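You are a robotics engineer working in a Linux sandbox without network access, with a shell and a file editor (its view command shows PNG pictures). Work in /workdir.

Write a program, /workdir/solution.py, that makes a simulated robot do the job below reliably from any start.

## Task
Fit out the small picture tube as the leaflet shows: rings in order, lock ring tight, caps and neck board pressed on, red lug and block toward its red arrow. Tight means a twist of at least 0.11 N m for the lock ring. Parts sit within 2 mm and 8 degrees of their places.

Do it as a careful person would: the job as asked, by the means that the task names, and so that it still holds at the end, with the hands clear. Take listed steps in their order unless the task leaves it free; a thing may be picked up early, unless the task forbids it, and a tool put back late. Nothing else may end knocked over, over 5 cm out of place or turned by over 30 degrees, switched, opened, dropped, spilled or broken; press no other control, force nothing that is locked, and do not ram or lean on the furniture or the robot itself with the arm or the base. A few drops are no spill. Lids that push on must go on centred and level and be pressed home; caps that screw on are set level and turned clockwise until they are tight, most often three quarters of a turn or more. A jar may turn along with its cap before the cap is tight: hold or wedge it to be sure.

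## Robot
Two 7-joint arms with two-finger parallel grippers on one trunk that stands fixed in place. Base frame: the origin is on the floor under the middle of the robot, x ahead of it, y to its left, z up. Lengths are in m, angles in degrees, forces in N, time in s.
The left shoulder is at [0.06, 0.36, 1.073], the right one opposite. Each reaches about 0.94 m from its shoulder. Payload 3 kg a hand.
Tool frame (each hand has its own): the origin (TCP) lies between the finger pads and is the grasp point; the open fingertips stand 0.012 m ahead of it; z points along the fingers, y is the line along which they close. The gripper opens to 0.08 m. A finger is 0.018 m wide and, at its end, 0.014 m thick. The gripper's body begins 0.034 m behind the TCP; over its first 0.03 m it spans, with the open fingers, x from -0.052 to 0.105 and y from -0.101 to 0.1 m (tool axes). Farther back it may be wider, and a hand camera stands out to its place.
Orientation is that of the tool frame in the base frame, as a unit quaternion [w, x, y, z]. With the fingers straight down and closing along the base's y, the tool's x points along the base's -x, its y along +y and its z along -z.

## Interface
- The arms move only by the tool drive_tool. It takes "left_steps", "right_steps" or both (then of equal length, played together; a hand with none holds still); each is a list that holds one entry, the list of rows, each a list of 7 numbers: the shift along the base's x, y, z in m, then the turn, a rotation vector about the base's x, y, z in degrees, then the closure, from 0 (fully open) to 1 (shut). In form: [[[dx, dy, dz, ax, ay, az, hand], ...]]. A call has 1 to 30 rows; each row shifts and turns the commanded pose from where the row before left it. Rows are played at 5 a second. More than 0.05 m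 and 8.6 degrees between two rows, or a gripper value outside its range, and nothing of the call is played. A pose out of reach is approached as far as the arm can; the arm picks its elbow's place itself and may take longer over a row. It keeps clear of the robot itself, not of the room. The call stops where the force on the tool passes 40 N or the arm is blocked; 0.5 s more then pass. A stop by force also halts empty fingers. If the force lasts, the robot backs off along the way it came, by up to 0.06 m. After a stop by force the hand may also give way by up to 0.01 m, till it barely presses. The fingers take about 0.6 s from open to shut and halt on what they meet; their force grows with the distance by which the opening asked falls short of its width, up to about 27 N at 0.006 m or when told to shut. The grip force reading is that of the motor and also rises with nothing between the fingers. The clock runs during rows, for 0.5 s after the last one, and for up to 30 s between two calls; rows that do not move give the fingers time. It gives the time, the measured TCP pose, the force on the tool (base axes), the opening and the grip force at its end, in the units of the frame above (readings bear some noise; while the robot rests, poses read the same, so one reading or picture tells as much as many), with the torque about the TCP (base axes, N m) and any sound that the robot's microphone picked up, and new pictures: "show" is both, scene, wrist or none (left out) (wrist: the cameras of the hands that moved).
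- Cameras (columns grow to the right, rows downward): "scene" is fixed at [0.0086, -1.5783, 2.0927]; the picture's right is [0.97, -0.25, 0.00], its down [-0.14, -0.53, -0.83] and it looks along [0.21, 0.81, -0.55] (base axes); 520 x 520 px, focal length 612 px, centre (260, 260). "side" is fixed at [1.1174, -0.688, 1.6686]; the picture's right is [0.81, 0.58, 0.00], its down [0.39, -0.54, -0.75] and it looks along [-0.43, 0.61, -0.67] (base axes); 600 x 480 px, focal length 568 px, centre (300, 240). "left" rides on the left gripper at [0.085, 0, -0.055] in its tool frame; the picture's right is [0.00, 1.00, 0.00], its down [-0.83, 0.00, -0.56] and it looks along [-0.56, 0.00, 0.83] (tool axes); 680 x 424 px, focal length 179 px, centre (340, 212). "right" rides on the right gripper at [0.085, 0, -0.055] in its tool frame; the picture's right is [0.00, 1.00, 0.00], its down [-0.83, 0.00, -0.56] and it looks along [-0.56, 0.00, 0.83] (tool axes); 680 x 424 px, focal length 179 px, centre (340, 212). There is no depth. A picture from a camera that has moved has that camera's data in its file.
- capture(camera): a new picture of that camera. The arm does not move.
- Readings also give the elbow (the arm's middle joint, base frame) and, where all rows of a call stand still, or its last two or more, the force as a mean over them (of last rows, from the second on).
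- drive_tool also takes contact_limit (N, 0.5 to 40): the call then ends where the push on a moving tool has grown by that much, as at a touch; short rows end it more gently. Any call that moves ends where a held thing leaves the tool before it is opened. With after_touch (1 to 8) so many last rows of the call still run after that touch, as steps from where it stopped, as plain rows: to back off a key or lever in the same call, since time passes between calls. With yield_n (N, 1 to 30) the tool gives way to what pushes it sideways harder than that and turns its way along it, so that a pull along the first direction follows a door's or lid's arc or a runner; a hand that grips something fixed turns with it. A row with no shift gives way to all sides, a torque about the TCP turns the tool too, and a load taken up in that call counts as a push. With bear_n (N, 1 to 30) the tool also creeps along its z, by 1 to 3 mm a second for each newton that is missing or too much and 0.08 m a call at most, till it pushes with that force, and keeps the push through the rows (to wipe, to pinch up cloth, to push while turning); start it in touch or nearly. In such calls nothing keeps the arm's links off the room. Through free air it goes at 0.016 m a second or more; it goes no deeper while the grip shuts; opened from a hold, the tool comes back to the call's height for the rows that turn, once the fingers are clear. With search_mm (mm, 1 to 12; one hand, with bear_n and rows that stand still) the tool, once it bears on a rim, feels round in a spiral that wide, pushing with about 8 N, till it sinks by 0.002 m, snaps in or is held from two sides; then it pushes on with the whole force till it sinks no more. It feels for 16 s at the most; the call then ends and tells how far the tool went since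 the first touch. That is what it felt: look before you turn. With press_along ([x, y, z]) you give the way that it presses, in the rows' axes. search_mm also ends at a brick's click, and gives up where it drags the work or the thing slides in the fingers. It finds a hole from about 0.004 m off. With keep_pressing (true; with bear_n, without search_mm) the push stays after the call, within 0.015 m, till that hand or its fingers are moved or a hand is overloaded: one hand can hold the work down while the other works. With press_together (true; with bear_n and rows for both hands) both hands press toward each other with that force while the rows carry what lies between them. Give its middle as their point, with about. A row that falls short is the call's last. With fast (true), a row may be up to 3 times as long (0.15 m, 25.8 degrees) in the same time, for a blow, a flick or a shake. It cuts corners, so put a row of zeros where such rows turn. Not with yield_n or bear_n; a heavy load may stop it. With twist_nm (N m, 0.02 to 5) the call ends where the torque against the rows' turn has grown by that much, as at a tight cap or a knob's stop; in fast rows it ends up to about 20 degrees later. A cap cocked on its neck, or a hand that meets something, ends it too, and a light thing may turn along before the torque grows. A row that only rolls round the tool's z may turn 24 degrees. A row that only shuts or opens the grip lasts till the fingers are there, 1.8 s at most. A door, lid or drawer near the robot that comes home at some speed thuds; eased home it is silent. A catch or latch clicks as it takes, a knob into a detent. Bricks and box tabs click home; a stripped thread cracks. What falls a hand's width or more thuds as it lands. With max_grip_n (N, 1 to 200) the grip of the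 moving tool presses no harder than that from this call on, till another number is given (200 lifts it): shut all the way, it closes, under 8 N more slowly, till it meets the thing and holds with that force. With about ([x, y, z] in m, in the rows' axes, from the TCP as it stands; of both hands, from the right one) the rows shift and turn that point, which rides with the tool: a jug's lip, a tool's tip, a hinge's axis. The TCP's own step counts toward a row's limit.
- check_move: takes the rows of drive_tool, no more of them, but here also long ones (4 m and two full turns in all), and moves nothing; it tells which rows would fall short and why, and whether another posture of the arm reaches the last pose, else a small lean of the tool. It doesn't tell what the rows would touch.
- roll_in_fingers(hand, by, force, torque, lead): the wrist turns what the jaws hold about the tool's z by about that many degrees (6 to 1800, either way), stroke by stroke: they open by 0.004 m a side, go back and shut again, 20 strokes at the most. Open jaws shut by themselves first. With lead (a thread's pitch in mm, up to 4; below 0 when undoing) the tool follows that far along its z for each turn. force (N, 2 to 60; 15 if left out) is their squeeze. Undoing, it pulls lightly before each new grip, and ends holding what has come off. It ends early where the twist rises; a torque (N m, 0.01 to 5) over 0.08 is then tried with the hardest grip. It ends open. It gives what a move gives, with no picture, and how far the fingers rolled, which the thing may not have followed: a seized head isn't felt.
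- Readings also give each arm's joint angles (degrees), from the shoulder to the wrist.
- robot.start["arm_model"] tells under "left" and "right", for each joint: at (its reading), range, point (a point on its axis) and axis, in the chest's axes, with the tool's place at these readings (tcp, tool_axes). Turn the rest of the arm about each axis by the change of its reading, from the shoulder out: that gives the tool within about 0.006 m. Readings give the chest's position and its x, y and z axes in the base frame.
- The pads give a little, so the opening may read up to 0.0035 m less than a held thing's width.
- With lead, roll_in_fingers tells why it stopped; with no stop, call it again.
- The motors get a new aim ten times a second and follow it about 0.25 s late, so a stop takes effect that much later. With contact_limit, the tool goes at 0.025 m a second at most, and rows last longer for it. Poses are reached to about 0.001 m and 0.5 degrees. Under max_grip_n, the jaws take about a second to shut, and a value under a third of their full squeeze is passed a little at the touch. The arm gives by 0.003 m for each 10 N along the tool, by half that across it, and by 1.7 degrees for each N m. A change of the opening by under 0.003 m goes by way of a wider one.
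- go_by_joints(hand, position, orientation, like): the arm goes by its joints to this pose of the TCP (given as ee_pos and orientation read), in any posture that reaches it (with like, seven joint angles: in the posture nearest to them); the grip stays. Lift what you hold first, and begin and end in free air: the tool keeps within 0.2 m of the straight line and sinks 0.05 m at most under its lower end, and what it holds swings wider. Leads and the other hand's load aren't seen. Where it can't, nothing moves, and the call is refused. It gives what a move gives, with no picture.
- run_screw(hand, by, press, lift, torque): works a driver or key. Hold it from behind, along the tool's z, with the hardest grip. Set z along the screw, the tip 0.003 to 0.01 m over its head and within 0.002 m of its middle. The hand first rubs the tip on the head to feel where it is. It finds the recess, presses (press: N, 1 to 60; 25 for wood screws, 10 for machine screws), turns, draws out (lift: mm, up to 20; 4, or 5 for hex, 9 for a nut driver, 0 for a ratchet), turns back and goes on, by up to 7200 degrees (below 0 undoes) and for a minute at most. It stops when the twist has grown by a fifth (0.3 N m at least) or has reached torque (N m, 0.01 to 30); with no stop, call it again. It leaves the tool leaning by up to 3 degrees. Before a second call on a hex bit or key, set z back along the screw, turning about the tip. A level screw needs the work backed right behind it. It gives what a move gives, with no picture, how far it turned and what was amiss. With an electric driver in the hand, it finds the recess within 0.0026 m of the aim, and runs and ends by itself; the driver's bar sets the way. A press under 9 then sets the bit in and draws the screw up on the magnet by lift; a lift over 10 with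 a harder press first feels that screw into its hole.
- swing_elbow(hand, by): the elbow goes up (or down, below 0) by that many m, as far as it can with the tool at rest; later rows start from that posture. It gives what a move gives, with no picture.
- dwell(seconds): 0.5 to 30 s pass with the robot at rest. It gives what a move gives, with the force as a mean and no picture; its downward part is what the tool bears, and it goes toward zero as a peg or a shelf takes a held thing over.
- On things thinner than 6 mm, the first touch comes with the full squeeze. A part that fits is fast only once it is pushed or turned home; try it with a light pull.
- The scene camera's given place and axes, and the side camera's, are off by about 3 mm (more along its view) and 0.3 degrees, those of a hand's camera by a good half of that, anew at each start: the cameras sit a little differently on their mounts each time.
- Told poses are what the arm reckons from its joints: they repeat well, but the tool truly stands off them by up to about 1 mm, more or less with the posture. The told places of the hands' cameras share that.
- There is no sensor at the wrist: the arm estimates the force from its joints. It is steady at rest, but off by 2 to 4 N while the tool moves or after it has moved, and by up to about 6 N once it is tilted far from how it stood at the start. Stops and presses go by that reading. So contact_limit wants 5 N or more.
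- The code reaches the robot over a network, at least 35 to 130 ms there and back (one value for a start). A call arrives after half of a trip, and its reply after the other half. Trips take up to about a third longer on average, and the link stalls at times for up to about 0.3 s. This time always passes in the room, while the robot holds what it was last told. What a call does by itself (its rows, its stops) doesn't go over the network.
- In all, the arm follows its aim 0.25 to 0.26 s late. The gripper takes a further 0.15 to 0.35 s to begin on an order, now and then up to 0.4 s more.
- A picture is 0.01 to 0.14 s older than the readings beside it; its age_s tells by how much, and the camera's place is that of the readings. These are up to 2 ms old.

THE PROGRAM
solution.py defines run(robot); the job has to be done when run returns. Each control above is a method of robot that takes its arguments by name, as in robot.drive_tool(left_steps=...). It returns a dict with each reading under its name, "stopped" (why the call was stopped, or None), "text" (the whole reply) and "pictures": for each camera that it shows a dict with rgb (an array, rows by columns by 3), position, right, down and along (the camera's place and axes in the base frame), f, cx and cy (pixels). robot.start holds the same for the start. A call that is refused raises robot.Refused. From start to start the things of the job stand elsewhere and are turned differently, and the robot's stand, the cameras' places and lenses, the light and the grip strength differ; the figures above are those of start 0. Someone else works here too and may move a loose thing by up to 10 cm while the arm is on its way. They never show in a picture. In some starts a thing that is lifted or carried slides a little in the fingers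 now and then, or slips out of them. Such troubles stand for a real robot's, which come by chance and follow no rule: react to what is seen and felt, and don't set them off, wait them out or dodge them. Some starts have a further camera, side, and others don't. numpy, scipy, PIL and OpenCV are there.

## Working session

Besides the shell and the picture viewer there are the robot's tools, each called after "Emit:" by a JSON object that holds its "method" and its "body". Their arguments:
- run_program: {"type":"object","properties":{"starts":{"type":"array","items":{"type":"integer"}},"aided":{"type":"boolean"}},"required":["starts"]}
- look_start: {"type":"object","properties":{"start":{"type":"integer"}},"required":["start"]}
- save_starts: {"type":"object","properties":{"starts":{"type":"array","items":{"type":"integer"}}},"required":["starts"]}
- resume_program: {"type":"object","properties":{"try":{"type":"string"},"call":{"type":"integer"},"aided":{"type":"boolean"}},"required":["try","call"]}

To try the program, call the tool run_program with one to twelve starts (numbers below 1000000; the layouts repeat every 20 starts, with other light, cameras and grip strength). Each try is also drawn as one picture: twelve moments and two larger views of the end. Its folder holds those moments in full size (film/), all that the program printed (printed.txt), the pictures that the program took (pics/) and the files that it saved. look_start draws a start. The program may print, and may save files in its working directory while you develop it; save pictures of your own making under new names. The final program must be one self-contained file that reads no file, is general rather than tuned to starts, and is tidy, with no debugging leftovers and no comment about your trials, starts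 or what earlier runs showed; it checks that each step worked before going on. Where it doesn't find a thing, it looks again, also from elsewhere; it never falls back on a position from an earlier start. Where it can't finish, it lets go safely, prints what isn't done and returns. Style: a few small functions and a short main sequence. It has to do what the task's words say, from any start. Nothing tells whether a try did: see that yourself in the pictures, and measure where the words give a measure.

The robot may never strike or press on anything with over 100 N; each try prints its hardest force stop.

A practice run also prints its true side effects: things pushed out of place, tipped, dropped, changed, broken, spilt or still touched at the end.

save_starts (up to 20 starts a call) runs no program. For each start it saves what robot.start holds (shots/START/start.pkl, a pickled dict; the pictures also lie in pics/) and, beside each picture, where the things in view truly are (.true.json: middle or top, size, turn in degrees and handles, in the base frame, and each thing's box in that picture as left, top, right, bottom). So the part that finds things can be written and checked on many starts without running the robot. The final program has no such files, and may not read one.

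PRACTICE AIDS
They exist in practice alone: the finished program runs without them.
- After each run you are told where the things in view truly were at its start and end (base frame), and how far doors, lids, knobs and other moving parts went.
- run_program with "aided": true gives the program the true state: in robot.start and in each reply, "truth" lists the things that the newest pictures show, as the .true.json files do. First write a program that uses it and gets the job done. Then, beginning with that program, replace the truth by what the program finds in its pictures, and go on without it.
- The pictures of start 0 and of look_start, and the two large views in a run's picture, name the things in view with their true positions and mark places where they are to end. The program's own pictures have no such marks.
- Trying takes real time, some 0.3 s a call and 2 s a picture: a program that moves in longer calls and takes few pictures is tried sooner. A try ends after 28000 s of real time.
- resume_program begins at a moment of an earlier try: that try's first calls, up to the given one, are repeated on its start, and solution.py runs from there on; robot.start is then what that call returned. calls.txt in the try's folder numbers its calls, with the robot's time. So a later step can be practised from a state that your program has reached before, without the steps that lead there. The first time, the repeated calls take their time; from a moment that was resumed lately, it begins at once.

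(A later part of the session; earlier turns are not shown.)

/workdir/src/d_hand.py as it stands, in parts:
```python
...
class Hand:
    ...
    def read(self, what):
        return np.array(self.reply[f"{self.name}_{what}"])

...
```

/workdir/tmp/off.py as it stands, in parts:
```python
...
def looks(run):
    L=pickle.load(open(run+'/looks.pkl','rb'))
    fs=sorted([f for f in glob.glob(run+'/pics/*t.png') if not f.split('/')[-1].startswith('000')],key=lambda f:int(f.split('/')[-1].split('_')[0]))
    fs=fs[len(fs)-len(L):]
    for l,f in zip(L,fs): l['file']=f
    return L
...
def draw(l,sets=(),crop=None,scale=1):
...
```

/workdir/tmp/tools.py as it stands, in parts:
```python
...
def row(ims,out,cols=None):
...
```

```bash
cd /workdir; cat src/e_plan.py src/f_job.py
```

```text
# ---------------------------------------------------------------- planning

SOLIDS = {  # upright blocks: x, y, half length, half width, corner radius, height
    "tube": [(0, 0, 0.137, 0.113, 0, 0.030), (0, 0, 0.08, 0.056, 0.03, 0.068), (0, 0, 0.05, 0.03, 0.04, 0.088),
             (0, 0, 0, 0, 0.06, 0.110), (0, 0, 0, 0, 0.035, 0.135), (0, 0, 0, 0, 0.011, 0.262),
             *[(x, y, 0, 0, 0.008, 0.080) for x, y, _ in POSTS]],
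    "coil": [block for s in (-1, 1) for block in ((0.119 * s, 0, 0.006, 0.012, 0, 0.026),
                                                  (0.118 * s, 0, 0, 0.094, 0.004, 0.008),
                                                  (0, 0.094 * s, 0.118, 0, 0.004, 0.008))],
    "yoke": [(0, 0, 0, 0, 0.05, 0.025), (0, 0, 0, 0, 0.03, 0.058), (0, 0, 0, 0, 0.014, 0.095)],
    "board": [(0, 0, 0.028, 0.028, 0, 0.017), (0, 0, 0.015, 0.006, 0, 0.029)],
    "cap": [(0, 0, 0, 0, 0.009, 0.017)],
    "peg": [(0, 0, 0, 0, 0.014, 0.004)],
    "table": [(0, 0, 2, 2, 0, 0)],
    "leaflet": [(1 + 0.65 * z, 0, 1, 2, 0, z + 0.02) for z in np.arange(0, 0.25, 0.04)],
    "clutter": [(0, -1, 2, 1, 0, 0.2)],
}
RING_SOLID = [(0, 0, 0, 0, 0.021, 0.005)]


def crowding(centres, radii, things):
    """A cost of sets of balls that grows as they come near the things."""
    cost = 0
    for thing in things:
        local = np.float32((centres - thing.pose[:3]) @ turned(level(thing.pose)))
        weight = 0.03 if thing.kind in ("leaflet", "clutter") else 1
        for x, y, half_x, half_y, corner, height in SOLIDS.get(thing.kind, RING_SOLID):
            beside = np.hypot(*(np.maximum(abs(local[..., axis] - middle) - half, 0)
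                                for axis, middle, half in ((0, x, half_x), (1, y, half_y)))) - corner
            distance = np.hypot(np.maximum(beside, 0), np.maximum(local[..., 2] - height, 0)) - radii
            cost = cost + weight * (np.maximum(1 - distance / 0.01, 0) ** 3).sum(-1)
    return cost


def arm_balls(hand, poses, gap):
    """Centres and radii of balls that fill the hand and the forearm at poses."""
    balls = hand_balls(gap)
    return np.concatenate([on_tool(balls[:, :3], poses), hand.forearm(poses)], 1), np.r_[balls[:, 3], [0.075] * 4]


def effort(job, hand, poses, gap, without=None):
    """A cost of coming down to poses: 1 or less is easy. After trouble, chance is added, so that other ways get tried."""
    descent = [poses, *(hand.in_reach(moved(poses, up=up)) for up in (0.08, 0.16))]
    crowd = np.max([crowding(*arm_balls(hand, stage, gap), job.things(without)) for stage in descent], 0)
    return hand.strain(poses) + crowd + 0.5 * job.troubles * job.chance.random(len(poses))


def hold_at(height, pitch, yaw=0, inset=(0, 0, 0), x=0):
    """The hold that has the part's point (x, 0, height) at inset in the tool frame."""
    pose = np.array([0, 0, 0, yaw, pitch], float)
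    return moved(pose, np.array([x, 0, height]) - on_tool(inset, pose)[0])


ALL_ROUND, HALF_TURN = range(0, 360, 15), (0, 180)
PAST_TABS = [side + turn for side in HALF_TURN for turn in range(-45, 50, 15)]
TIPS = (-0.002, 0, 0.008)
GRIPS = {  # holds with a cost each, turns of the part that change nothing, width between the fingers
    "coil": ([(0, hold_at(0.022, 10, x=-0.119)), (1, hold_at(0.022, 0, x=-0.119))], HALF_TURN, 0.024),
    "cap": ([(abs(pitch + 30) / 200, hold_at(0.018, pitch)) for pitch in (-42, -30, -15, 0, 15)], ALL_ROUND, 0.016),
    "lying cap": ([(0, hold_at(0.009, -45, 180, TIPS)), (0.5, hold_at(0.009, 20, 0, TIPS))], [0], 0.016),
    "yoke": ([(0, hold_at(0.080, -45, yaw)) for yaw in ALL_ROUND], [0], 0.028),
    "board": ([(abs(pitch) / 100, hold_at(0.032, pitch, yaw)) for yaw in (90, 270) for pitch in (-20, 0, 20)], [0], 0.030),
    **{colour: ([(0, hold_at(0.0015, -40, inset=TIPS))], PAST_TABS, 0.042) for colour in RINGS},
    "black": ([(0, hold_at(0.008, -45, inset=(-0.004, 0, 0.008)))], ALL_ROUND, 0.043),
}
FINGER_ROOM = 0.012


def plan(job, part, targets, grip=None):
    """The easiest way to carry a part to one of the target poses."""
    holds, turns, width = GRIPS[grip or part.kind]
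    sources = np.array([moved(level(part.pose), yaw=turn) for turn in turns])
    ways = []
    for hand, (cost, hold) in itertools.product(job.hands, holds):
        taking, putting = (effort(job, hand, combined(ends, hold), width + FINGER_ROOM, part) for ends in (sources, targets))
        ways.append(SimpleNamespace(cost=cost + taking.min() + putting.min(), part=part, hand=hand, hold=hold, width=width,
                                    turn=turns[taking.argmin()], target=targets[putting.argmin()]))
    return min(ways, key=lambda way: way.cost)


def plan_tightening(job):
    """A stroke of one hand round the neck, and a stop: a pose of the other hand in the way of the yoke's lug."""
    rings = all_round(job.on_tube(LOCK_GRIP), 10)
    swings = np.repeat(np.arange(0, 310, 10), 3)
    stops = np.array([combined(moved(job.on_tube(LUG_TOP), yaw=job.lug + 62 - swing),
                               hold_at(0, pitch, inset=(-0.009, 0, 0.012), x=-0.047))
                      for swing, pitch in zip(swings, itertools.cycle((40, 50, 60)))])
    ways = []
    for hand, pitch in itertools.product(job.hands, (-45, 45)):
        hold, helper = hold_at(0, pitch, inset=(0.004 * np.sign(pitch), 0, 0.008)), job.other(hand)
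        poses = combined(rings, hold)
        (centres, radii), (others, sizes) = arm_balls(hand, poses, 0.055), arm_balls(helper, stops, 0)
        apart = np.array([(np.linalg.norm(balls[:, None] - others[:, None], axis=-1) - radii[:, None] - sizes).min((1, 2))
                          for balls in centres])
        cost = (effort(job, hand, poses, 0.055)[:, None] + effort(job, helper, stops, 0) + swings / 400
                + np.maximum(3 - apart / 0.015, 0) ** 3)
        for first, steps in itertools.product(range(len(rings)), range(3, 11)):
            total = cost[np.arange(first - steps, first + 1)].max(0) + 10 / steps
            ways.append(SimpleNamespace(cost=total.min(), hand=hand, hold=hold, target=rings[first], sweep=10 * steps,
                                        stop=stops[total.argmin()], swing=swings[total.argmin()]))
    return min(ways, key=lambda way: way.cost)


# ---------------------------------------------------------------- finding and carrying parts

class Job:
    """The hands, the part that is being carried and what is known of the things on the table."""

    def __init__(self, robot):
        self.hands = [Hand(robot, "left"), Hand(robot, "right")]
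        self.tube, self.way, self.parts, self.surroundings = None, None, [], []
        self.lug, self.troubles, self.chance = 0, 0, np.random.default_rng(0)

    def loose(self, kind):
        return [part for part in self.parts if part.kind == kind and not part.fitted]

    def things(self, without=None):
        return [thing for thing in self.parts + self.surroundings if thing is not without]

    def other(self, hand):
        return self.hands[hand is self.hands[0]]

    def on_tube(self, height, place=(0, 0, 0)):
        return np.array([*placed(place, self.tube.pose)[0, :2], height, self.tube.pose[3], 0])

    def move_tube(self, pose):
        for part in self.parts:
            if part.fitted:
                part.pose = combined(pose, seen_from(self.tube.pose, part.pose))
        self.tube.pose = pose


def thing(kind, pose=(0, 0, 0, 0, 0)):
    return SimpleNamespace(kind=kind, pose=np.array(pose, float), fitted=False)


def with_camera_at(place, yaw, pitch):
    pose = np.array([0, 0, 0, yaw, pitch], float)
    return moved(pose, place - on_tool(CAMERA, pose)[0])


def overlook(job, place, hand=None):
    """A view straight down on the place, from above everything."""
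    hand = hand or min(job.hands, key=lambda hand: np.linalg.norm(hand.shoulder[:2] - place[:2]))
    job.other(hand).park()
    hand.closure = 0
    hand.travel(with_camera_at((*place[:2], 1.32), heading(place[:2] - hand.shoulder[:2]) + 180 + 20 * hand.side, -34))
    return hand.look()


def find(job, parts, near, radius):
    """Gives the parts their rough poses; what isn't near the expected place is looked for all over the table."""
    lookouts = [(near[:2] + shift, near, radius) for shift in ((-0.04, 0), (-0.12, 0.1), (-0.12, -0.1))]
    lookouts += [(place, place + (0.1, 0), 0.25) for place in lattice((0.5, 0.68), (0.15, -0.15, 0.45))]
    missing = list(parts)
    for place, middle, reach in lookouts:
        view = overlook(job, place)
        for part in list(missing):
            pose = spot_part(view, part.kind, middle, reach, [p for p in job.parts if all(p is not m for m in missing)])
            if pose is not None:
                part.pose = pose
                missing = [other for other in missing if other is not part]
        if not missing:
            return
    raise Trouble("not found: " + ", ".join(part.kind for part in missing))


def measure_tube(job):
    """Takes the tube's exact pose from right above its neck, and gives that view."""
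    probe = thing("tube", job.tube.pose)
    for _ in range(3):
        view, rough = overlook(job, probe.pose), probe.pose
        pose, _ = search(colour_score([view], LOOKS["tube"][0]), rough, (0.024, 0.024, 0, 12, 0), (0.004, 0.004, 1, 4, 1))
        probe.pose, score = search(edge_score([view], EDGES["tube"]), pose, (0.006, 0.006, 0, 6, 0), (0.001, 0.001, 1, 1, 1))
        debug_fit("tube", "tube", probe.pose, score)  #dbg
        if score < 0.2:
            probe.pose = spot_part(view, "tube", rough, 0.15, [])
            if probe.pose is None:
                break
            probe.pose[3] = rough[3] + wrap(probe.pose[3] - rough[3], 180)
        elif np.linalg.norm((probe.pose - rough)[:2]) < 0.012:
            job.move_tube(probe.pose)
            return view
    raise Trouble("the tube's pose is unclear")


def find_tube(job):
    """The red arrow tells the tube's two sides apart."""
    job.tube = thing("tube")
    job.parts = [job.tube]
    find(job, [job.tube], np.array([0.68, 0.15]), 0.3)
    view = measure_tube(job)
    job.tube.pose, score = max((best_yaw([view], ARROW, moved(job.tube.pose, yaw=turn), 0) for turn in HALF_TURN),
                               key=lambda fit: fit[1])
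    log("arrow", score)  #dbg
    if score < 0.1:
        raise Trouble("the red arrow isn't to be seen")


def survey(job):
    """Finds the tube and all the parts; beyond them the hands keep away, for unknown things stand there."""
    find_tube(job)
    for kinds, side in ((RING_ORDER + ["black"] + ["cap"] * 4, -0.28), (["yoke", "coil", "board"], 0.3)):
        job.parts += map(thing, kinds)
        find(job, job.parts[-len(kinds):], job.tube.pose[:2] + (0, side), 0.3)
    rings = np.array([part.pose for part in job.parts if part.kind in RINGS])
    right = min(rings[:, 1].min() - 0.19, *(cap.pose[1] - 0.035 for cap in job.loose("cap")))
    job.surroundings = [thing("table", (0, 0, TABLE - 0.005, 0, 0)), thing("clutter", (0, right, TABLE, 0, 0)),
                        thing("leaflet", (rings[:, 0].max() + 0.1, 0, TABLE, 0, 0)), *(thing("peg", ring) for ring in rings)]


def approach(job, hand, pose):
    """Takes the empty hand to the pose: straight if that is near and clear, else over the top."""
    change = hand.unwound(pose) - hand.aim
    crowd = crowding(*arm_balls(hand, between(hand.aim, hand.aim + change, 0.02, 5), 0.08), job.things())
    near = np.linalg.norm(change[:2]) < 0.2 and abs(change[3]) < 100
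    (hand.go if near and crowd.max() < max(crowd[0], crowd[-1]) + 0.1 else hand.travel)(pose)


def look_from(job, way, places):
    """A view of the way's part from the easiest of the places."""
    hand, grasp = way.hand, grasp_pose(way)
    job.other(hand).park()
    hand.closure = 0
    poses = np.array([with_camera_at(place, grasp[3] + turn, pitch) for place in places
                      for turn in range(-180, 180, 30) for pitch in (-18, -36)])
    sight, down = way.part.pose[:3] - on_tool(CAMERA, poses)[:, 0], on_tool(CAMERA_DOWN, poses)[:, 0] - poses[:, :3]
    hidden = (unit(sight) * down).sum(1) > 0.3
    cost = effort(job, hand, poses, 0.08) + 20 * hidden + abs(hand.roll(poses) - hand.roll(grasp)) / 200
    approach(job, hand, poses[cost.argmin()])
    return hand.look()


def grasp_pose(way):
    return combined(moved(level(way.part.pose), yaw=way.turn), way.hold)


def face_mouth(job, way):
    """Turns a lying cap's yaw toward its mouth, the darker of its two ends."""
    cap, ends = way.part, []
    for turn in HALF_TURN:
        pose = moved(level(cap.pose), yaw=turn)
        view = look_from(job, way, placed(lattice([0.1], (-0.03, 0.03), [0.17]), pose))
        end, side = (view.read(view.rgb, placed(lattice([x], (-0.002, 0, 0.002), [z]), pose)[None])[..., 0].mean()
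                     for x, z in ((0.0085, 0.010), (0, 0.016)))
        ends.append(end / side)
    log("mouth", ends)  #dbg
    cap.pose[3] += 180 * (ends[1] < ends[0])


def examine(job, way):
    """Looks at the part from above and from just over the grasp; tells whether it lies as the way assumes."""
    hand, part, before = way.hand, way.part, way.part.pose
    height = part.pose[2] + {"coil": 0.3, "yoke": 0.25}.get(part.kind, 0.19)
    views = [look_from(job, way, circle(0.05, height, 6, *part.pose[:2]))]
    rough = spot_part(views[0], part.kind, part.pose, 0.025, [other for other in job.parts if other is not part])
    if rough is not None:
        approach(job, hand, moved(grasp_pose(way), up=0.04))
        views.append(hand.look())
        yaw = rough[3] if part.kind in ("coil", "board") else before[3]
        part.pose, score = refine(views, part.kind, np.array([*views[0].on_plane(rough[:3], before[2]), yaw, 0]))
    if rough is None or score < (0.35 if part.kind == "cap" else 0.2):
        find(job, [part], part.pose, 0.13)
        return False
    period = {"yoke": 360, "board": 360, "cap": 180 if part.pose[4] else 1}.get(part.kind, 180)
    part.pose[3] = before[3] + wrap(part.pose[3] - before[3], period)
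    as_assumed = np.all(abs(part.pose - before) < (0.015, 0.015, 0.009, 15, 1))
    if part.pose[4] and not as_assumed:
        face_mouth(job, way)
    return as_assumed


def take(job, choose):
    """Picks a part up, in the way that choose gives."""
    for _ in range(6):
        way = choose()
        log("way", way.part.kind, way.hand.name, "%.1f" % way.cost, grasp_pose(way), combined(way.target, way.hold))  #dbg
        if examine(job, way):
            break
    else:
        raise Trouble("the part doesn't stay where it was seen")
    hand, grasp = way.hand, grasp_pose(way)
    hand.closure = 1 - (way.width + FINGER_ROOM) / 0.08
    hand.settle(moved(grasp, up=0.028))
    if hand.feel(grasp):
        if hand.pose[2] > grasp[2] + 0.008:
            raise Trouble("the fingers came down on something")
        hand.go(moved(hand.pose, up=0.002))
    hand.grip(0)
    job.way = way
    log("took", hand.pose - hand.unwound(grasp), hand.read("finger_gap"))  #dbg
    check_grip(way)
    hand.drive(between(hand.aim, moved(hand.aim, up=0.025), 0.01))
    return way


def check_grip(way):
    if not -0.006 < way.hand.read("finger_gap") - way.width < 0.003:
        raise Trouble("the part isn't in the fingers as it should be")


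def carry(way, target):
    """Takes the held part over the top to the target pose."""
    way.hand.travel(combined(target, way.hold), way.hold[2] + 0.012)
    check_grip(way)


def release(job, fitted=True):
    """Opens the fingers round the carried part, which stays at its target, and lifts them off it."""
    way, job.way = job.way, None
    way.hand.grip(way.width + FINGER_ROOM)
    way.part.pose, way.part.fitted = way.target, fitted
    way.hand.go(moved(way.hand.aim, up=0.025))


def set_down(job, pose):
    """Sets the carried part down loose, with the tool at the pose."""
    way = job.way
    if np.linalg.norm((way.hand.aim - pose)[:2]) > 0.04:
        way.hand.travel(moved(pose, up=0.025), way.hold[2] + 0.012)
    way.hand.settle(moved(pose, up=0.025))
    way.hand.feel(pose)
    release(job, fitted=False)


def let_go(job):
    """Sets a part that is still in the fingers back where it came from, and frees both hands."""
    way = job.way
    if way and way.hand.read("finger_gap") > 0.005:
        way.target = way.part.pose
        set_down(job, grasp_pose(way))
    job.way = None
    for hand in job.hands:
        hand.grip(min(hand.read("finger_gap") + FINGER_ROOM, 0.08))
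        hand.park()
```

```bash
cd /workdir; cat src/g_steps.py src/h_main.py dev/debug.py; cat tmp/lg.sh tmp/off.py
```

```text
# ---------------------------------------------------------------- the steps

def sight_neck(job, view):
    """Corrects the tube's place by where the view shows the top of its neck."""
    cues = [("white", circle(0.005, 0.262, 8), circle(0.0105, 0.255, 12))]
    pose, _ = search(colour_score([view], cues), job.tube.pose, (0.01, 0.01, 0, 0, 0), (0.002, 0.002, 1, 1, 1))
    pose, score = search(edge_score([view], NECK_RIM), pose, (0.003, 0.003, 0, 0, 0), (0.001, 0.001, 1, 1, 1))
    debug_fit("neck %s" % (pose - job.tube.pose)[:2], "tube", pose, score)  #dbg
    if score < 0.2:
        raise Trouble("the neck isn't where it was")
    job.move_tube(pose)


def look_past(way, target, distance):
    """A view with the held part that far short of the target, so that the camera sees past it."""
    away = turned(level(combined(target, way.hold)))[:, 0]
    pose = moved(target, distance * away)
    if np.linalg.norm((combined(pose, way.hold) - way.hand.aim)[:2]) > distance + 0.015:
        carry(way, pose)
    way.hand.go(np.r_[way.hand.aim[:2], combined(pose, way.hold)[2:]], combined(pose, way.hold))
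    return way.hand.look()


def snap_on(way, rise, force):
    """Lowers the held part from that far over its target, presses it home, and tells whether it snapped."""
    hand, seat = way.hand, combined(way.target, way.hold)
    hand.settle(moved(seat, up=rise))
    hand.feel(seat, 5)
    log("down", hand.pose - hand.unwound(seat), hand.read("ft_force"))  #dbg
    snapped = "snap" in hand.reply["text"] or hand.press(force)
    log("pressed", snapped, hand.pose - hand.unwound(seat), hand.read("ft_force"))  #dbg
    return snapped


def sight_coil(way):
    """Corrects the hold by how the coil hangs in the fingers."""
    edges = [(inner - way.hold[:3], outer - way.hold[:3]) for inner, outer in EDGES["coil"]]
    score, tool = edge_score([way.hand.look()], edges), way.hand.pose
    handle, best = search(score, level(tool), (0.004, 0.004, 0.004, 1, 10), (0.001, 0.001, 0.001, 1, 0.5))
    log("coil in hand", handle - tool, "%.2f" % best)  #dbg
    if best < 0.15:
        raise Trouble("the coil hangs askew")
    way.hold = seen_from(np.r_[placed(-way.hold[:3], handle)[0], handle[3:]], tool)


def fit_coil(job):
    way = take(job, lambda: plan(job, job.loose("coil")[0], all_round(job.on_tube(COIL_SEAT), 180)))
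    carry(way, moved(way.target, up=0.05))
    sight_coil(way)
    seat = combined(way.target, way.hold)
    way.hand.settle(moved(seat, up=0.026))
    if not way.hand.lower(seat[2] - 0.001, 0.005):
        raise Trouble("the coil doesn't go over the pins")
    log("coil down", way.hand.pose - way.hand.unwound(seat), way.hand.read("ft_force"))  #dbg
    release(job)
    score = edge_score([measure_tube(job)], EDGES["coil"])
    pose, best = search(score, way.part.pose, (0.004, 0.004, 0.01, 1, 4), (0.002, 0.002, 0.002, 1, 1))
    log("coil seated", pose - way.part.pose, best)  #dbg


def sight_pin(view, target):
    """The target pose, moved onto the pin that the view shows in the coil's eyelet."""
    pose, score = search(edge_score([view], [rim(0.009, -0.0005), rim(0.003, PIN_TOP - CAP_SEAT, n=12)]),
                         target, (0.005, 0.005, 0, 0, 0), (0.001, 0.001, 1, 1, 1))
    log("pin", (pose - target)[:2], "%.2f" % score)  #dbg
    if score < 0.12:
        raise Trouble("the post isn't where it was")
    return pose


def next_cap(job):
    """The next move of a cap: one that lies is stood up, and one that no hand can take to a post goes onto a peg."""
    caps = job.loose("cap")
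    for cap in caps:
        if cap.pose[4]:
            return plan(job, cap, level(cap.pose)[None], "lying cap")
    posts = [job.on_tube(CAP_SEAT, post) for post in POSTS]
    posts = [post for post in posts if all(np.linalg.norm((post - part.pose)[:3]) > 0.03 for part in job.parts)]
    ways = [[plan(job, cap, all_round(post)) for post in posts] for cap in caps]
    pairings = [[row[k] for row, k in zip(ways, order)] for order in itertools.permutations(range(len(posts)))]
    way = min(min(pairings, key=lambda pairs: sum(way.cost for way in pairs)), key=lambda way: way.cost)
    if way.cost > 6 and way.part.pose[2] < PEG_TOP:
        pegs = [thing.pose for thing in job.surroundings if thing.kind == "peg"]
        middle = min(pegs, key=lambda peg: max(np.linalg.norm(peg[:3] - hand.shoulder) for hand in job.hands))
        return plan(job, way.part, all_round(np.r_[middle[:2], PEG_TOP, 0, 0]))
    return way


def stand_up(job, way):
    """Tips the held cap most of the way upright, a little back from where it lay; it settles on its mouth."""
    way.target = moved(way.target, -0.018 * turned(way.target)[:, 0])
    poses = combined(all_round(way.target), hold_at(0.0125, 20 if way.hold[4] < 0 else -45, inset=TIPS))
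    pose = poses[effort(job, way.hand, poses, way.width + FINGER_ROOM, way.part).argmin()]
    way.hand.travel(moved(pose, up=0.025))
    set_down(job, pose)


def fit_cap(job):
    for _ in range(8):
        way = take(job, lambda: next_cap(job))
        if way.part.pose[4]:
            stand_up(job, way)
        elif way.target[2] == PEG_TOP:
            set_down(job, combined(way.target, way.hold))
        else:
            for _ in range(2):
                way.target = sight_pin(look_past(way, moved(way.target, up=0.035), 0.02), way.target)
                if snap_on(way, 0.018, 24):
                    return release(job)
            break
    raise Trouble("the cap didn't snap on")


def fit_yoke(job):
    way = take(job, lambda: plan(job, job.loose("yoke")[0], job.on_tube(YOKE_SEAT)[None]))
    sight_neck(job, look_past(way, job.on_tube(NECK_TOP + 0.012), 0.065))
    way.target = job.on_tube(YOKE_SEAT)
    way.hand.settle(combined(job.on_tube(NECK_TOP + 0.012), way.hold))
    if not way.hand.lower(YOKE_SEAT + way.hold[2] - 0.001, 0.005):
        raise Trouble("the yoke doesn't go down the neck")
    log("yoke down", way.hand.pose - way.hand.unwound(combined(way.target, way.hold)), way.hand.read("ft_force"))  #dbg
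    release(job)


def thread_on(job, colour, height):
    """Picks a ring up and lowers it round the neck and the yoke's sleeve to the height."""
    way = take(job, lambda: min((plan(job, ring, all_round(job.on_tube(height))) for ring in job.loose(colour)),
                                key=lambda way: way.cost))
    hand, over = way.hand, np.r_[way.target[:2], NECK_TOP + 0.012, way.target[3:]]
    view = look_past(way, over, 0)
    ring, score = search(edge_score([view], EDGES[colour]), moved(over, (hand.pose - hand.aim)[:3]),
                         (0.002, 0.002, 0, 0, 0), (0.001, 0.001, 1, 1, 1))
    log("ring in hand", (seen_from(ring, hand.pose) - way.hold)[:3], "%.2f" % score)  #dbg
    way.hold = np.r_[seen_from(ring, hand.pose)[:2], way.hold[2:]]
    sight_neck(job, view)
    way.target[:2] = job.tube.pose[:2]
    hand.settle(combined(np.r_[way.target[:2], over[2:]], way.hold))
    if not hand.lower(height + way.hold[2]):
        raise Trouble("the ring doesn't go onto the sleeve")
    log("ring down", hand.pose - hand.unwound(combined(way.target, way.hold)), hand.read("ft_force"))  #dbg
    return way


def fit_ring(job, colour):
    """Puts a ring on and feels with the fingertips that it lies on the stack."""
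    seat = COLLAR_TOP + RING_THICKNESS * sum(part.fitted and part.kind in RINGS for part in job.parts)
    way = thread_on(job, colour, max(1.103, seat + 0.009))
    hand, way.target[2] = way.hand, seat
    release(job)
    touch = np.r_[hand.aim[:2], seat + RING_THICKNESS + 0.015, hand.aim[3:]]
    hand.grip(0.034)
    hand.feel(moved(touch, up=-0.002), 6, 0.003)
    log("tamped", hand.pose[2] - touch[2], hand.read("ft_force"))  #dbg
    if hand.pose[2] > touch[2] + 0.005:
        raise Trouble("the ring is stuck on the sleeve")


def fit_lock_ring(job):
    thread_on(job, "black", LOCK_REST)
    release(job)


def sight_lug(job):
    """Finds how far the yoke's lug is turned; it is looked at from its own side, where the arrow lies apart from it."""
    for turn in (0, -70, 70, -140, 140):
        guess = moved(job.on_tube(YOKE_SEAT), yaw=job.lug + turn)
        pose, score = best_yaw([overlook(job, placed((0, -0.11, 0), guess)[0])], LUG, guess, 39)
        debug_fit("lug", "yoke", pose, score)  #dbg
        if score > 0.2:
            job.lug = wrap(pose[3] - job.tube.pose[3])
            return
    raise Trouble("the lug isn't to be seen")


def reach_lock_ring(job, way):
    """Brings the open hand down round the lock ring."""
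    way.target[:2] = job.tube.pose[:2]
    pose = combined(way.target, way.hold)
    way.hand.closure = 1 - 0.055 / 0.08
    way.hand.travel(moved(pose, up=0.06))
    way.hand.settle(moved(pose, up=0.02))
    if way.hand.feel(pose, 8) and way.hand.pose[2] > pose[2] + 0.003:
        raise Trouble("the fingers don't get round the lock ring")


def orbit(way, turn):
    """Turns the hand about the neck."""
    start, way.target = way.target, moved(way.target, yaw=turn)
    if way.hand.drive(combined(between(start, way.target), way.hold)):
        raise Trouble("the hand met something")


def tighten(job):
    """One hand turns the lock ring, which slips in its light grip once tight; the other stops the lug and feels the twist."""
    measure_tube(job)
    sight_lug(job)
    sight_neck(job, overlook(job, job.tube.pose, plan_tightening(job).hand))
    way = plan_tightening(job)
    hand, helper = way.hand, job.other(way.hand)
    log("tightening", hand.name, "%.1f" % way.cost, combined(way.target, way.hold), way.sweep, way.stop, way.swing)  #dbg
    hand.park()
    helper.closure = 1
    clear = moved(way.stop, -0.025 * turned(level(way.stop))[:, 0], 0.01)
    helper.travel(clear)
    helper.settle(clear)
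    helper.feel(way.stop)
    log("stop", helper.pose - helper.unwound(way.stop), helper.read("ft_force"))  #dbg
    reach_lock_ring(job, way)
    for _ in range(2000 // way.sweep):
        idle = helper.force()
        hand.grip(0, force=14)
        orbit(way, -way.sweep)
        twist = (helper.force() - idle) @ turned(way.stop)[:, 1] * LUG_RADIUS
        log("stroke", "%.2f" % twist, hand.read("ft_force"), hand.read("finger_gap"), debug_truth(hand, "lock", "yoke", "tube"))  #dbg
        hand.grip(0.055)
        if twist > 0.2:
            break
        orbit(way, way.sweep)
    hand.park()
    helper.go(clear)
    job.lug -= way.swing
    if twist <= 0.2:
        raise Trouble("the lock ring doesn't get tight")


def align_lug(job):
    """Turns the yoke, by its tight lock ring, till the lug points to the arrow."""
    for _ in range(5):
        measure_tube(job)
        sight_lug(job)
        if abs(job.lug) < 3:
            return
        way, turn = plan_tightening(job), -job.lug
        strokes = int(abs(turn) // way.sweep) + 1
        way.target = moved(way.target, yaw=-way.sweep / 2 - turn / strokes / 2)
        sight_neck(job, overlook(job, job.tube.pose, way.hand))
        reach_lock_ring(job, way)
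        for stroke in range(strokes):
            if stroke:
                orbit(way, -turn / strokes)
            way.hand.grip(0)
            orbit(way, turn / strokes)
            way.hand.grip(0.055)
            job.lug += turn / strokes
    raise Trouble("the lug doesn't stay toward the arrow")


def fit_board(job):
    way = take(job, lambda: plan(job, job.loose("board")[0], job.on_tube(NECK_TOP)[None]))
    camera = way.hand.camera[0] * np.cos(np.radians(way.hold[4])) + 0.055 * np.sin(np.radians(way.hold[4]))
    for _ in range(3):
        sight_neck(job, look_past(way, job.on_tube(NECK_TOP + 0.03), camera))
        way.target = job.on_tube(NECK_TOP - 0.014)
        if snap_on(way, 0.022, 25):
            return release(job)
    raise Trouble("the neck board didn't snap on")


# ---------------------------------------------------------------- the job

STEPS = [("finding the parts", survey), ("the coil", fit_coil), *[("a cap", fit_cap)] * 4, ("the yoke", fit_yoke),
         *[(f"a {colour} ring", partial(fit_ring, colour=colour)) for colour in RING_ORDER],
         ("the lock ring", fit_lock_ring), ("tightening the lock ring", tighten),
         ("turning the lug to the arrow", align_lug), ("the neck board", fit_board)]


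def attempt(job, name, step):
    """Does a step, starting afresh after trouble, and tells whether it got done."""
    for job.troubles in range(5):
        log("=====", name); DBG.tag = name  #dbg
        try:
            if job.troubles:
                let_go(job)
                if step is not survey:
                    measure_tube(job)
            step(job)
            return True
        except Trouble as trouble:
            print(f"Trouble with {name}: {trouble}.")
            log("TROUBLE", name, trouble)  #dbg
    return False


def run(robot):
    job = Job(robot)
    to_do = list(itertools.dropwhile(lambda step: attempt(job, *step), STEPS))
    try:
        let_go(job)
    except Trouble as trouble:
        print(f"The hands may not be clear: {trouble}.")
    print("Not done: " + ", ".join(name for name, _ in to_do) + "." if to_do else "All done.")


import pickle, time, os
np.set_printoptions(precision=4, suppress=True, linewidth=200)
DBG = SimpleNamespace(truth=[], looks=[], tag="", t0=time.time(), clock=0, calls=0, joints=[])
SKIP = ('clock', 'left_', 'right_', 'chest', 'left joints', 'right joints', 'stops so far')
LOG = open("log.txt", "w")
def log(*a):
    print("[%d %.0f]" % (DBG.calls, DBG.clock), *a, file=LOG, flush=True)
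def debug_look(hand, r):
    DBG.calls += 1
    DBG.truth = r.get("truth") or []
    DBG.looks.append(dict(call=DBG.calls, hand=hand.name, tag=DBG.tag, pose=hand.pose, gap=hand.read("finger_gap"), place=hand.at(hand.camera),
                          own=[hand.at(c) for c in in_view(hand.read("finger_gap"))], truth=DBG.truth))
    pickle.dump(DBG.looks, open("looks.pkl", "wb")); pickle.dump(DBG.joints, open("joints.pkl", "wb"))
def debug_reply(hand, control, arguments):
    r = hand.reply
    DBG.clock = r["clock"]; DBG.calls += 1
    DBG.joints.append((DBG.calls, hand.name, hand.pose, hand.read("joint angles"), hand.read("elbow")))
    ex = [x.replace("the force on the tool changed by as much as was asked", "touch").split("; the commanded")[0][:200] for x in r["text"].split("\n") if not x.startswith(SKIP)]
    if control == "go_by_joints": ex.append("BY JOINTS %s -> %s" % (DBG.joints[-2][3], DBG.joints[-1][3]))
    if ex and control != "dwell": log("  >>", hand.name[0], "|".join(ex), hand.pose, hand.read("ft_force"))
NAMES = {"tube": "tube", "coil": "coil", "yoke": "yoke", "board": "neck", "cap": "cap", "grey": "spacer", "black": "lock", "purple": "magnet", "green": "magnet", "blue": "magnet"}
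def debug_fit(how, kind, pose, score):
    ts = [t for t in DBG.truth if NAMES[kind] in t["name"]]
    e = ""
    if ts:
        t = min(ts, key=lambda t: np.linalg.norm(pose[:2] - t["centre"][:2]))
        e = "err %s yaw %.1f | true z %.3f tilt %s" % (((pose[:2] - t["centre"][:2]) * 1000).round(1), wrap(pose[3] - t["yaw"], 180), t["centre"][2], t["tilt"])
    log(how, kind, pose, "%.2f" % score, e)
def debug_fits(fits):
    log("   fits", ["%.3f/%d:%.2f" % (p[2], p[4], s) for p, s in fits])
def debug_truth(hand, *names):
    if "truth" not in hand.robot.start: return ""
    hand.look()
    return [(t["centre"], t["yaw"]) for n in names for t in DBG.truth if n in t["name"]]
#!/bin/bash
# lg.sh RUN START [grep -v pattern]
grep -v -E "${3:-spot|fits}" /workdir/runs/$(printf %03d $1)_start$2/log.txt | sed -E 's/ +/ /g; s/\[ /[/g; s/ \]/]/g; s/ \| true z//; s/(-?)0\.0+e\+00/0/g' | cut -c1-${W:-170}
import sys,pickle,glob,time,json; sys.path.insert(0,'/workdir/tmp')
from PIL import Image, ImageDraw
exec(''.join(l for f in sorted(glob.glob('/workdir/src/*.py')) for l in open(f) if '#dbg' not in l))
from tools import load,row,top,proj
np.set_printoptions(precision=4,suppress=True,linewidth=200)
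NAMES = {"tube": "tube", "coil": "coil", "yoke": "yoke", "board": "neck", "cap": "cap", "grey": "spacer", "black": "lock", "purple": "magnet", "green": "magnet", "blue": "magnet"}
def looks(run):
    L=pickle.load(open(run+'/looks.pkl','rb'))
    fs=sorted([f for f in glob.glob(run+'/pics/*t.png') if not f.split('/')[-1].startswith('000')],key=lambda f:int(f.split('/')[-1].split('_')[0]))
    fs=fs[len(fs)-len(L):]
    for l,f in zip(L,fs): l['file']=f
    return L
def mkview(l):
    return View(load(l['file']),l['place'],l['own'])
def draw(l,sets=(),crop=None,scale=1):
    c=load(l['file']); c['position']=l['place']
    im=Image.fromarray(c['rgb'])
    if crop is None: crop=(0,0,680,424)
    elif len(crop)==2:
        u,v=proj(c,np.array(crop[0])); r=crop[1]; crop=(int(u-r),int(v-r),int(u+r),int(v+r))
    im=im.crop(crop); im=im.resize((int(im.width*scale),int(im.height*scale)),Image.BICUBIC); d=ImageDraw.Draw(im)
    for P,col in zip(sets,['cyan','yellow','magenta','lime']*9):
        for u,v in (proj(c,P)-crop[:2])*scale: d.ellipse([u-1,v-1,u+1,v+1],fill=col)
    d.text((2,2),l['file'].split('/')[-3][4:]+' '+l['file'].split('/')[-1][:5]+' '+l['tag'],fill='yellow')
    return im
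```

```bash
cd /workdir; ls runs | tail -8; ls runs/019_start1 runs/019_start1/film; ls runs/019_start1/pics | wc -l; sed -n '160,172p' runs/019_start1/calls.txt | cut -c1-220; cat tmp/tools.py
```

```text
017_start3
017_start9
018_start1
018_start11
018_start2
018_start9
019_start1
019_start2
runs/019_start1:
calls.txt
film
film.png
joints.pkl
log.txt
looks.pkl
pics
printed.txt
solution.py

runs/019_start1/film:
00_0s.png
01_42s.png
02_81s.png
03_136s.png
04_197s.png
05_275s.png
06_383s.png
07_528s.png
08_685s.png
09_844s.png
10_985s.png
11_1139s.png
252
160 262.3 s drive_tool
161 263.1 s drive_tool
162 264.9 s drive_tool
163 266.4 s drive_tool
164 267.6 s drive_tool
165 269.6 s drive_tool
166 273.0 s drive_tool
167 274.6 s drive_tool
168 276.0 s drive_tool
169 279.4 s drive_tool
170 281.4 s drive_tool
171 282.3 s drive_tool
172 283.1 s drive_tool
import json, numpy as np, cv2, glob
from PIL import Image, ImageDraw
def load(f):
    c=json.load(open(f[:-4]+'.json'))
    for k in ('position','right','down','along'): c[k]=np.array(c[k])
    c['rgb']=np.array(Image.open(f).convert('RGB'))
    return c
def proj(c,P):
    d=np.asarray(P)-c['position']; z=d@c['along']
    return np.stack([c['cx']+c['f']*(d@c['right'])/z, c['cy']+c['f']*(d@c['down'])/z],-1)
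def rect(c,o,u,v,ur,vr,s=4,tick=10,gain=1.0,off=0.5):
    """plane o+u*a+v*b, a,b in mm; v is up"""
    a=np.arange(ur[0],ur[1],1/s); b=np.arange(vr[1],vr[0],-1/s)
    P=np.array(o)+a[None,:,None]*np.array(u)/1000+b[:,None,None]*np.array(v)/1000
    q=(proj(c,P)-off).astype(np.float32)
    im=cv2.remap(c['rgb'],q[...,0],q[...,1],cv2.INTER_CUBIC)
    im=Image.fromarray(np.clip(im*gain,0,255).astype(np.uint8)); d=ImageDraw.Draw(im,'RGBA')
    for t in range(int(np.ceil(ur[0]/tick))*tick,int(ur[1]),tick):
        x=(t-ur[0])*s; d.line([x,0,x,im.height],fill=(0,255,255,60)); d.text((x+1,im.height-11),str(t),fill=(255,255,0))
    for t in range(int(np.ceil(vr[0]/tick))*tick,int(vr[1]),tick):
        y=(vr[1]-t)*s; d.line([0,y,im.width,y],fill=(0,255,255,60)); d.text((0,y-10),str(t),fill=(255,255,0))
    return im
def side(c,xy,ur,vr,**k):
    d=np.array(xy)-c['position'][:2]; d/=np.linalg.norm(d)
    return rect(c,[xy[0],xy[1],0],[d[1],-d[0],0],[0,0,1],ur,vr,**k)
def top(c,xyz,yaw,ur,vr,**k):
    a=np.radians(yaw)
    return rect(c,xyz,[np.cos(a),np.sin(a),0],[-np.sin(a),np.cos(a),0],ur,vr,**k)
def row(ims,out,cols=None):
    cols=cols or len(ims)
    rows=[ims[i:i+cols] for i in range(0,len(ims),cols)]
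    M=Image.new('RGB',(max(sum(i.width for i in r) for r in rows),sum(max(i.height for i in r) for r in rows))); y=0
    for r in rows:
        x=0
        for i in r: M.paste(i,(x,y)); x+=i.width
        y+=max(i.height for i in r)
    M.save(out)
```

```bash
cd /workdir; W=190 tmp/lg.sh 19 2 "fits" | awk -F'[][ ]' '$2>=265 && $2<=420' | cut -c1-170 | head -90
```

```text
[266 410] ring down [0.0011 0.0009 0.0004 -0.052 -0.0409] [3. 2.9 1.9]
[270 417] tamped -9.999999999976694e-05 [1.3 0.9 3.4]
[270 417] ===== a grey ring
[270 417] way grey left 0.7 [0.4609 -0.2175 0.9269 135. -40.] [0.5349 0.131 1.1119 185.125 -40.]
[275 423] spot grey [0.4627 -0.2207 0.918 0. 0.] 0.94 err [0.7 0.3] yaw -90.0 0.919 tilt 0
[278 426] fine grey [0.4633 -0.2208 0.918 0. 0.] 0.47 err [1.3 0.2] yaw -90.0 0.919 tilt 0
[283 432] took [0.0003 -0.0002 0.0001 -0.0393 -0.0381] 0.0408
[285 435] >> l stopped in row 4 (left hand): the held thing left the tool [0.4599 -0.2185 1.0192 -225.1686 -40.3406] [1.5 1.4 -1.3]
[285 435] TROUBLE a grey ring it slipped out of the fingers
[285 435] ===== a grey ring
[295 451] tube tube [0.5395 0.1332 0.9 -84.0625 0.] 0.45 err [0.5 1.2] yaw -0.1 1.031 tilt 0
[295 451] way grey left 0.8 [0.4602 -0.2226 0.9269 210. -40.] [0.539 0.1296 1.1119 260.9375 -40.]
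[300 457] spot grey [0.4543 -0.2324 0.918 0. 0.] 0.64 err [1.3 0.6] yaw -9.0 0.920 tilt 29
[303 459] fine grey [0.4532 -0.2321 0.908 0. 0.] 0.33 err [0.2 0.9] yaw -9.0 0.920 tilt 29
[303 459] way grey left 0.9 [0.5955 -0.153 0.9269 180. -40.] [0.5362 0.1319 1.1119 200.9375 -40.]
[306 463] spot grey [0.5978 -0.1531 0.918 0. 0.] 0.95 err [-0.2 -0.1] yaw -90.0 0.919 tilt 0
[309 466] fine grey [0.5989 -0.1526 0.918 0. 0.] 0.49 err [0.9 0.4] yaw -90.0 0.919 tilt 0
[313 472] took [-0.0008 -0.0004 -0.0006 -0.1404 0.122] 0.0408
[320 480] ring in hand [-0.0003 0.0004 -0.] 0.37
[320 480] neck [-0.0004 -0.0001] tube [0.5392 0.133 0.9 -84.0625 0.] 0.47 err [0.2 1.] yaw -0.1 1.031 tilt 0
[324 486] ring down [0.0004 -0.0005 0.0012 -0.1473 0.0108] [1.6 0.2 0.5]
[328 493] tamped -0.00019999999999997797 [0.5 0.9 2.5]
[328 493] ===== a green ring
[328 493] way green left 0.7 [0.4613 -0.0872 0.9269 225. -40.] [0.5356 0.1327 1.1119 185.9375 -40.]
[333 499] spot green [0.4636 -0.0841 0.918 0. 0.] 0.69 err [1.6 0.9] yaw 9.0 0.919 tilt 0
[336 501] fine green [0.4624 -0.0843 0.918 -11.4375 0.] 0.40 err [0.4 0.7] yaw -2.4 0.919 tilt 0
[341 508] took [0.0002 -0.0004 -0.0006 -0.3204 0.0783] 0.0408
[348 515] ring in hand [0.0001 0.0003 -0.] 0.32
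[348 515] neck [0.0002 -0.0008] tube [0.5393 0.1323 0.9 -84.0625 0.] 0.39 err [0.3 0.3] yaw -0.1 1.031 tilt 0
[352 521] ring down [0. 0.0003 0.0007 -0.3434 0.0812] [2.5 0.8 0.2]
[356 528] tamped -0.0003999999999997339 [0.5 1.3 3.8]
[356 528] ===== a green ring
[356 528] way green left 0.8 [0.5282 -0.2186 0.9269 150. -40.] [0.5357 0.1319 1.1119 185.9375 -40.]
[360 536] >> l BY JOINTS [97.5 0.9 -44.1 103.2 -18.6 44.5 -146.8] -> [72.3 0.7 -18.7 103.4 -19.7 43.9 -145.9] [0.475 -0.1596 1.2504 -210.0193 -36.1834] [2.3 0.6 -0.6]
[363 539] spot green [0.5302 -0.2199 0.918 0. 0.] 0.57 err [-1.8 1.1] yaw -1.0 0.919 tilt 0
[366 541] fine green [0.5329 -0.2205 0.918 3.2812 0.] 0.38 err [0.9 0.5] yaw 2.3 0.919 tilt 0
[371 548] took [-0.0002 -0.0002 -0.0001 0.2347 0.0741] 0.0381
[378 556] ring in hand [0.0007 0.0004 -0.] 0.34
[378 556] neck [-0.0001 -0.0004] tube [0.5392 0.1319 0.9 -84.0625 0.] 0.44 err [0.2 -0.1] yaw -0.1 1.031 tilt 0
[381 561] ring down [-0.0001 0.0004 0.0006 0.0238 0.1892] [2.4 -0.3 1.3]
[385 567] tamped -0.0004999999999999449 [2.3 0.7 3.4]
[385 567] ===== a grey ring
[385 567] way grey right 0.8 [0.4557 -0.2295 0.9169 45. -40.] [0.5358 0.1306 1.1129 200.9375 -40.]
[393 579] spot grey [0.4542 -0.2337 0.918 0. 0.] 0.94 err [0.2 -0.7] yaw -9.0 0.920 tilt 29
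[396 581] fine grey [0.4546 -0.2337 0.918 0. 0.] 0.61 err [0.6 -0.7] yaw -9.0 0.920 tilt 29
[396 581] way grey right 0.8 [0.4572 -0.2311 0.9269 45. -40.] [0.5358 0.1306 1.1129 200.9375 -40.]
[399 584] spot grey [0.4546 -0.2338 0.918 0. 0.] 0.94 err [0.6 -0.8] yaw -9.0 0.920 tilt 29
[402 586] fine grey [0.4547 -0.2336 0.918 0. 0.] 0.60 err [0.7 -0.6] yaw -9.0 0.920 tilt 29
[407 592] took [-0.0005 -0.0004 0.0007 0.1847 0.0089] 0.0
[407 592] TROUBLE a grey ring the part isn't in the fingers as it should be
[407 592] ===== a grey ring
[417 606] tube tube [0.5397 0.1329 0.9 -84.4688 0.] 0.43 err [0.7 0.9] yaw -0.5 1.031 tilt 0
[417 606] way grey left 1.0 [0.4515 -0.2354 0.9269 210. -40.] [0.5375 0.1301 1.1129 230.5312 -40.]
```

```bash
cd /workdir; grep -l "left the tool" runs/*/log.txt runs/*/printed.txt 2>/dev/null; ls runs | tr '\n' ' '; cat > tmp/v1.py <<'E'
exec(open('/workdir/tmp/off.py').read())
L=looks('runs/019_start2')
ims=[draw(l,(),([0.455,-0.23,0.918],60),3) for l in L if l['call'] in (278,300,303,393,396,402)]
ims+=[draw(l,(),None,0.53) for l in L if 417<l['call']<470][:6]
row(ims,'tmp/o.png',3)
print([l['call'] for l in L if l['call']>400])
E
python3 tmp/v1.py
```

```text
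runs/019_start2/log.txt
runs/007_start2/printed.txt
002_start1 003_start2 004_start2 005_start2 006_start2 007_start2 008_start2 009_start2 010_start2 011_start2 012_start2 013_start15 013_start2 013_start3 013_start9 016_start0 016_start1 016_start11 016_start15 016_start16 016_start3 016_start7 016_start9 017_start0 017_start11 017_start15 017_start2 017_start3 017_start9 018_start1 018_start11 018_start2 018_start9 019_start1 019_start2 [402, 417, 422, 430, 435, 440, 448, 456, 464, 471, 479, 487, 497, 502, 510, 515, 520, 528, 536, 544, 549, 557, 565, 575, 583, 588, 593, 598, 606, 614, 622, 627, 635, 643, 653, 658, 666, 671, 676, 684, 692, 700, 707, 715, 723]
```

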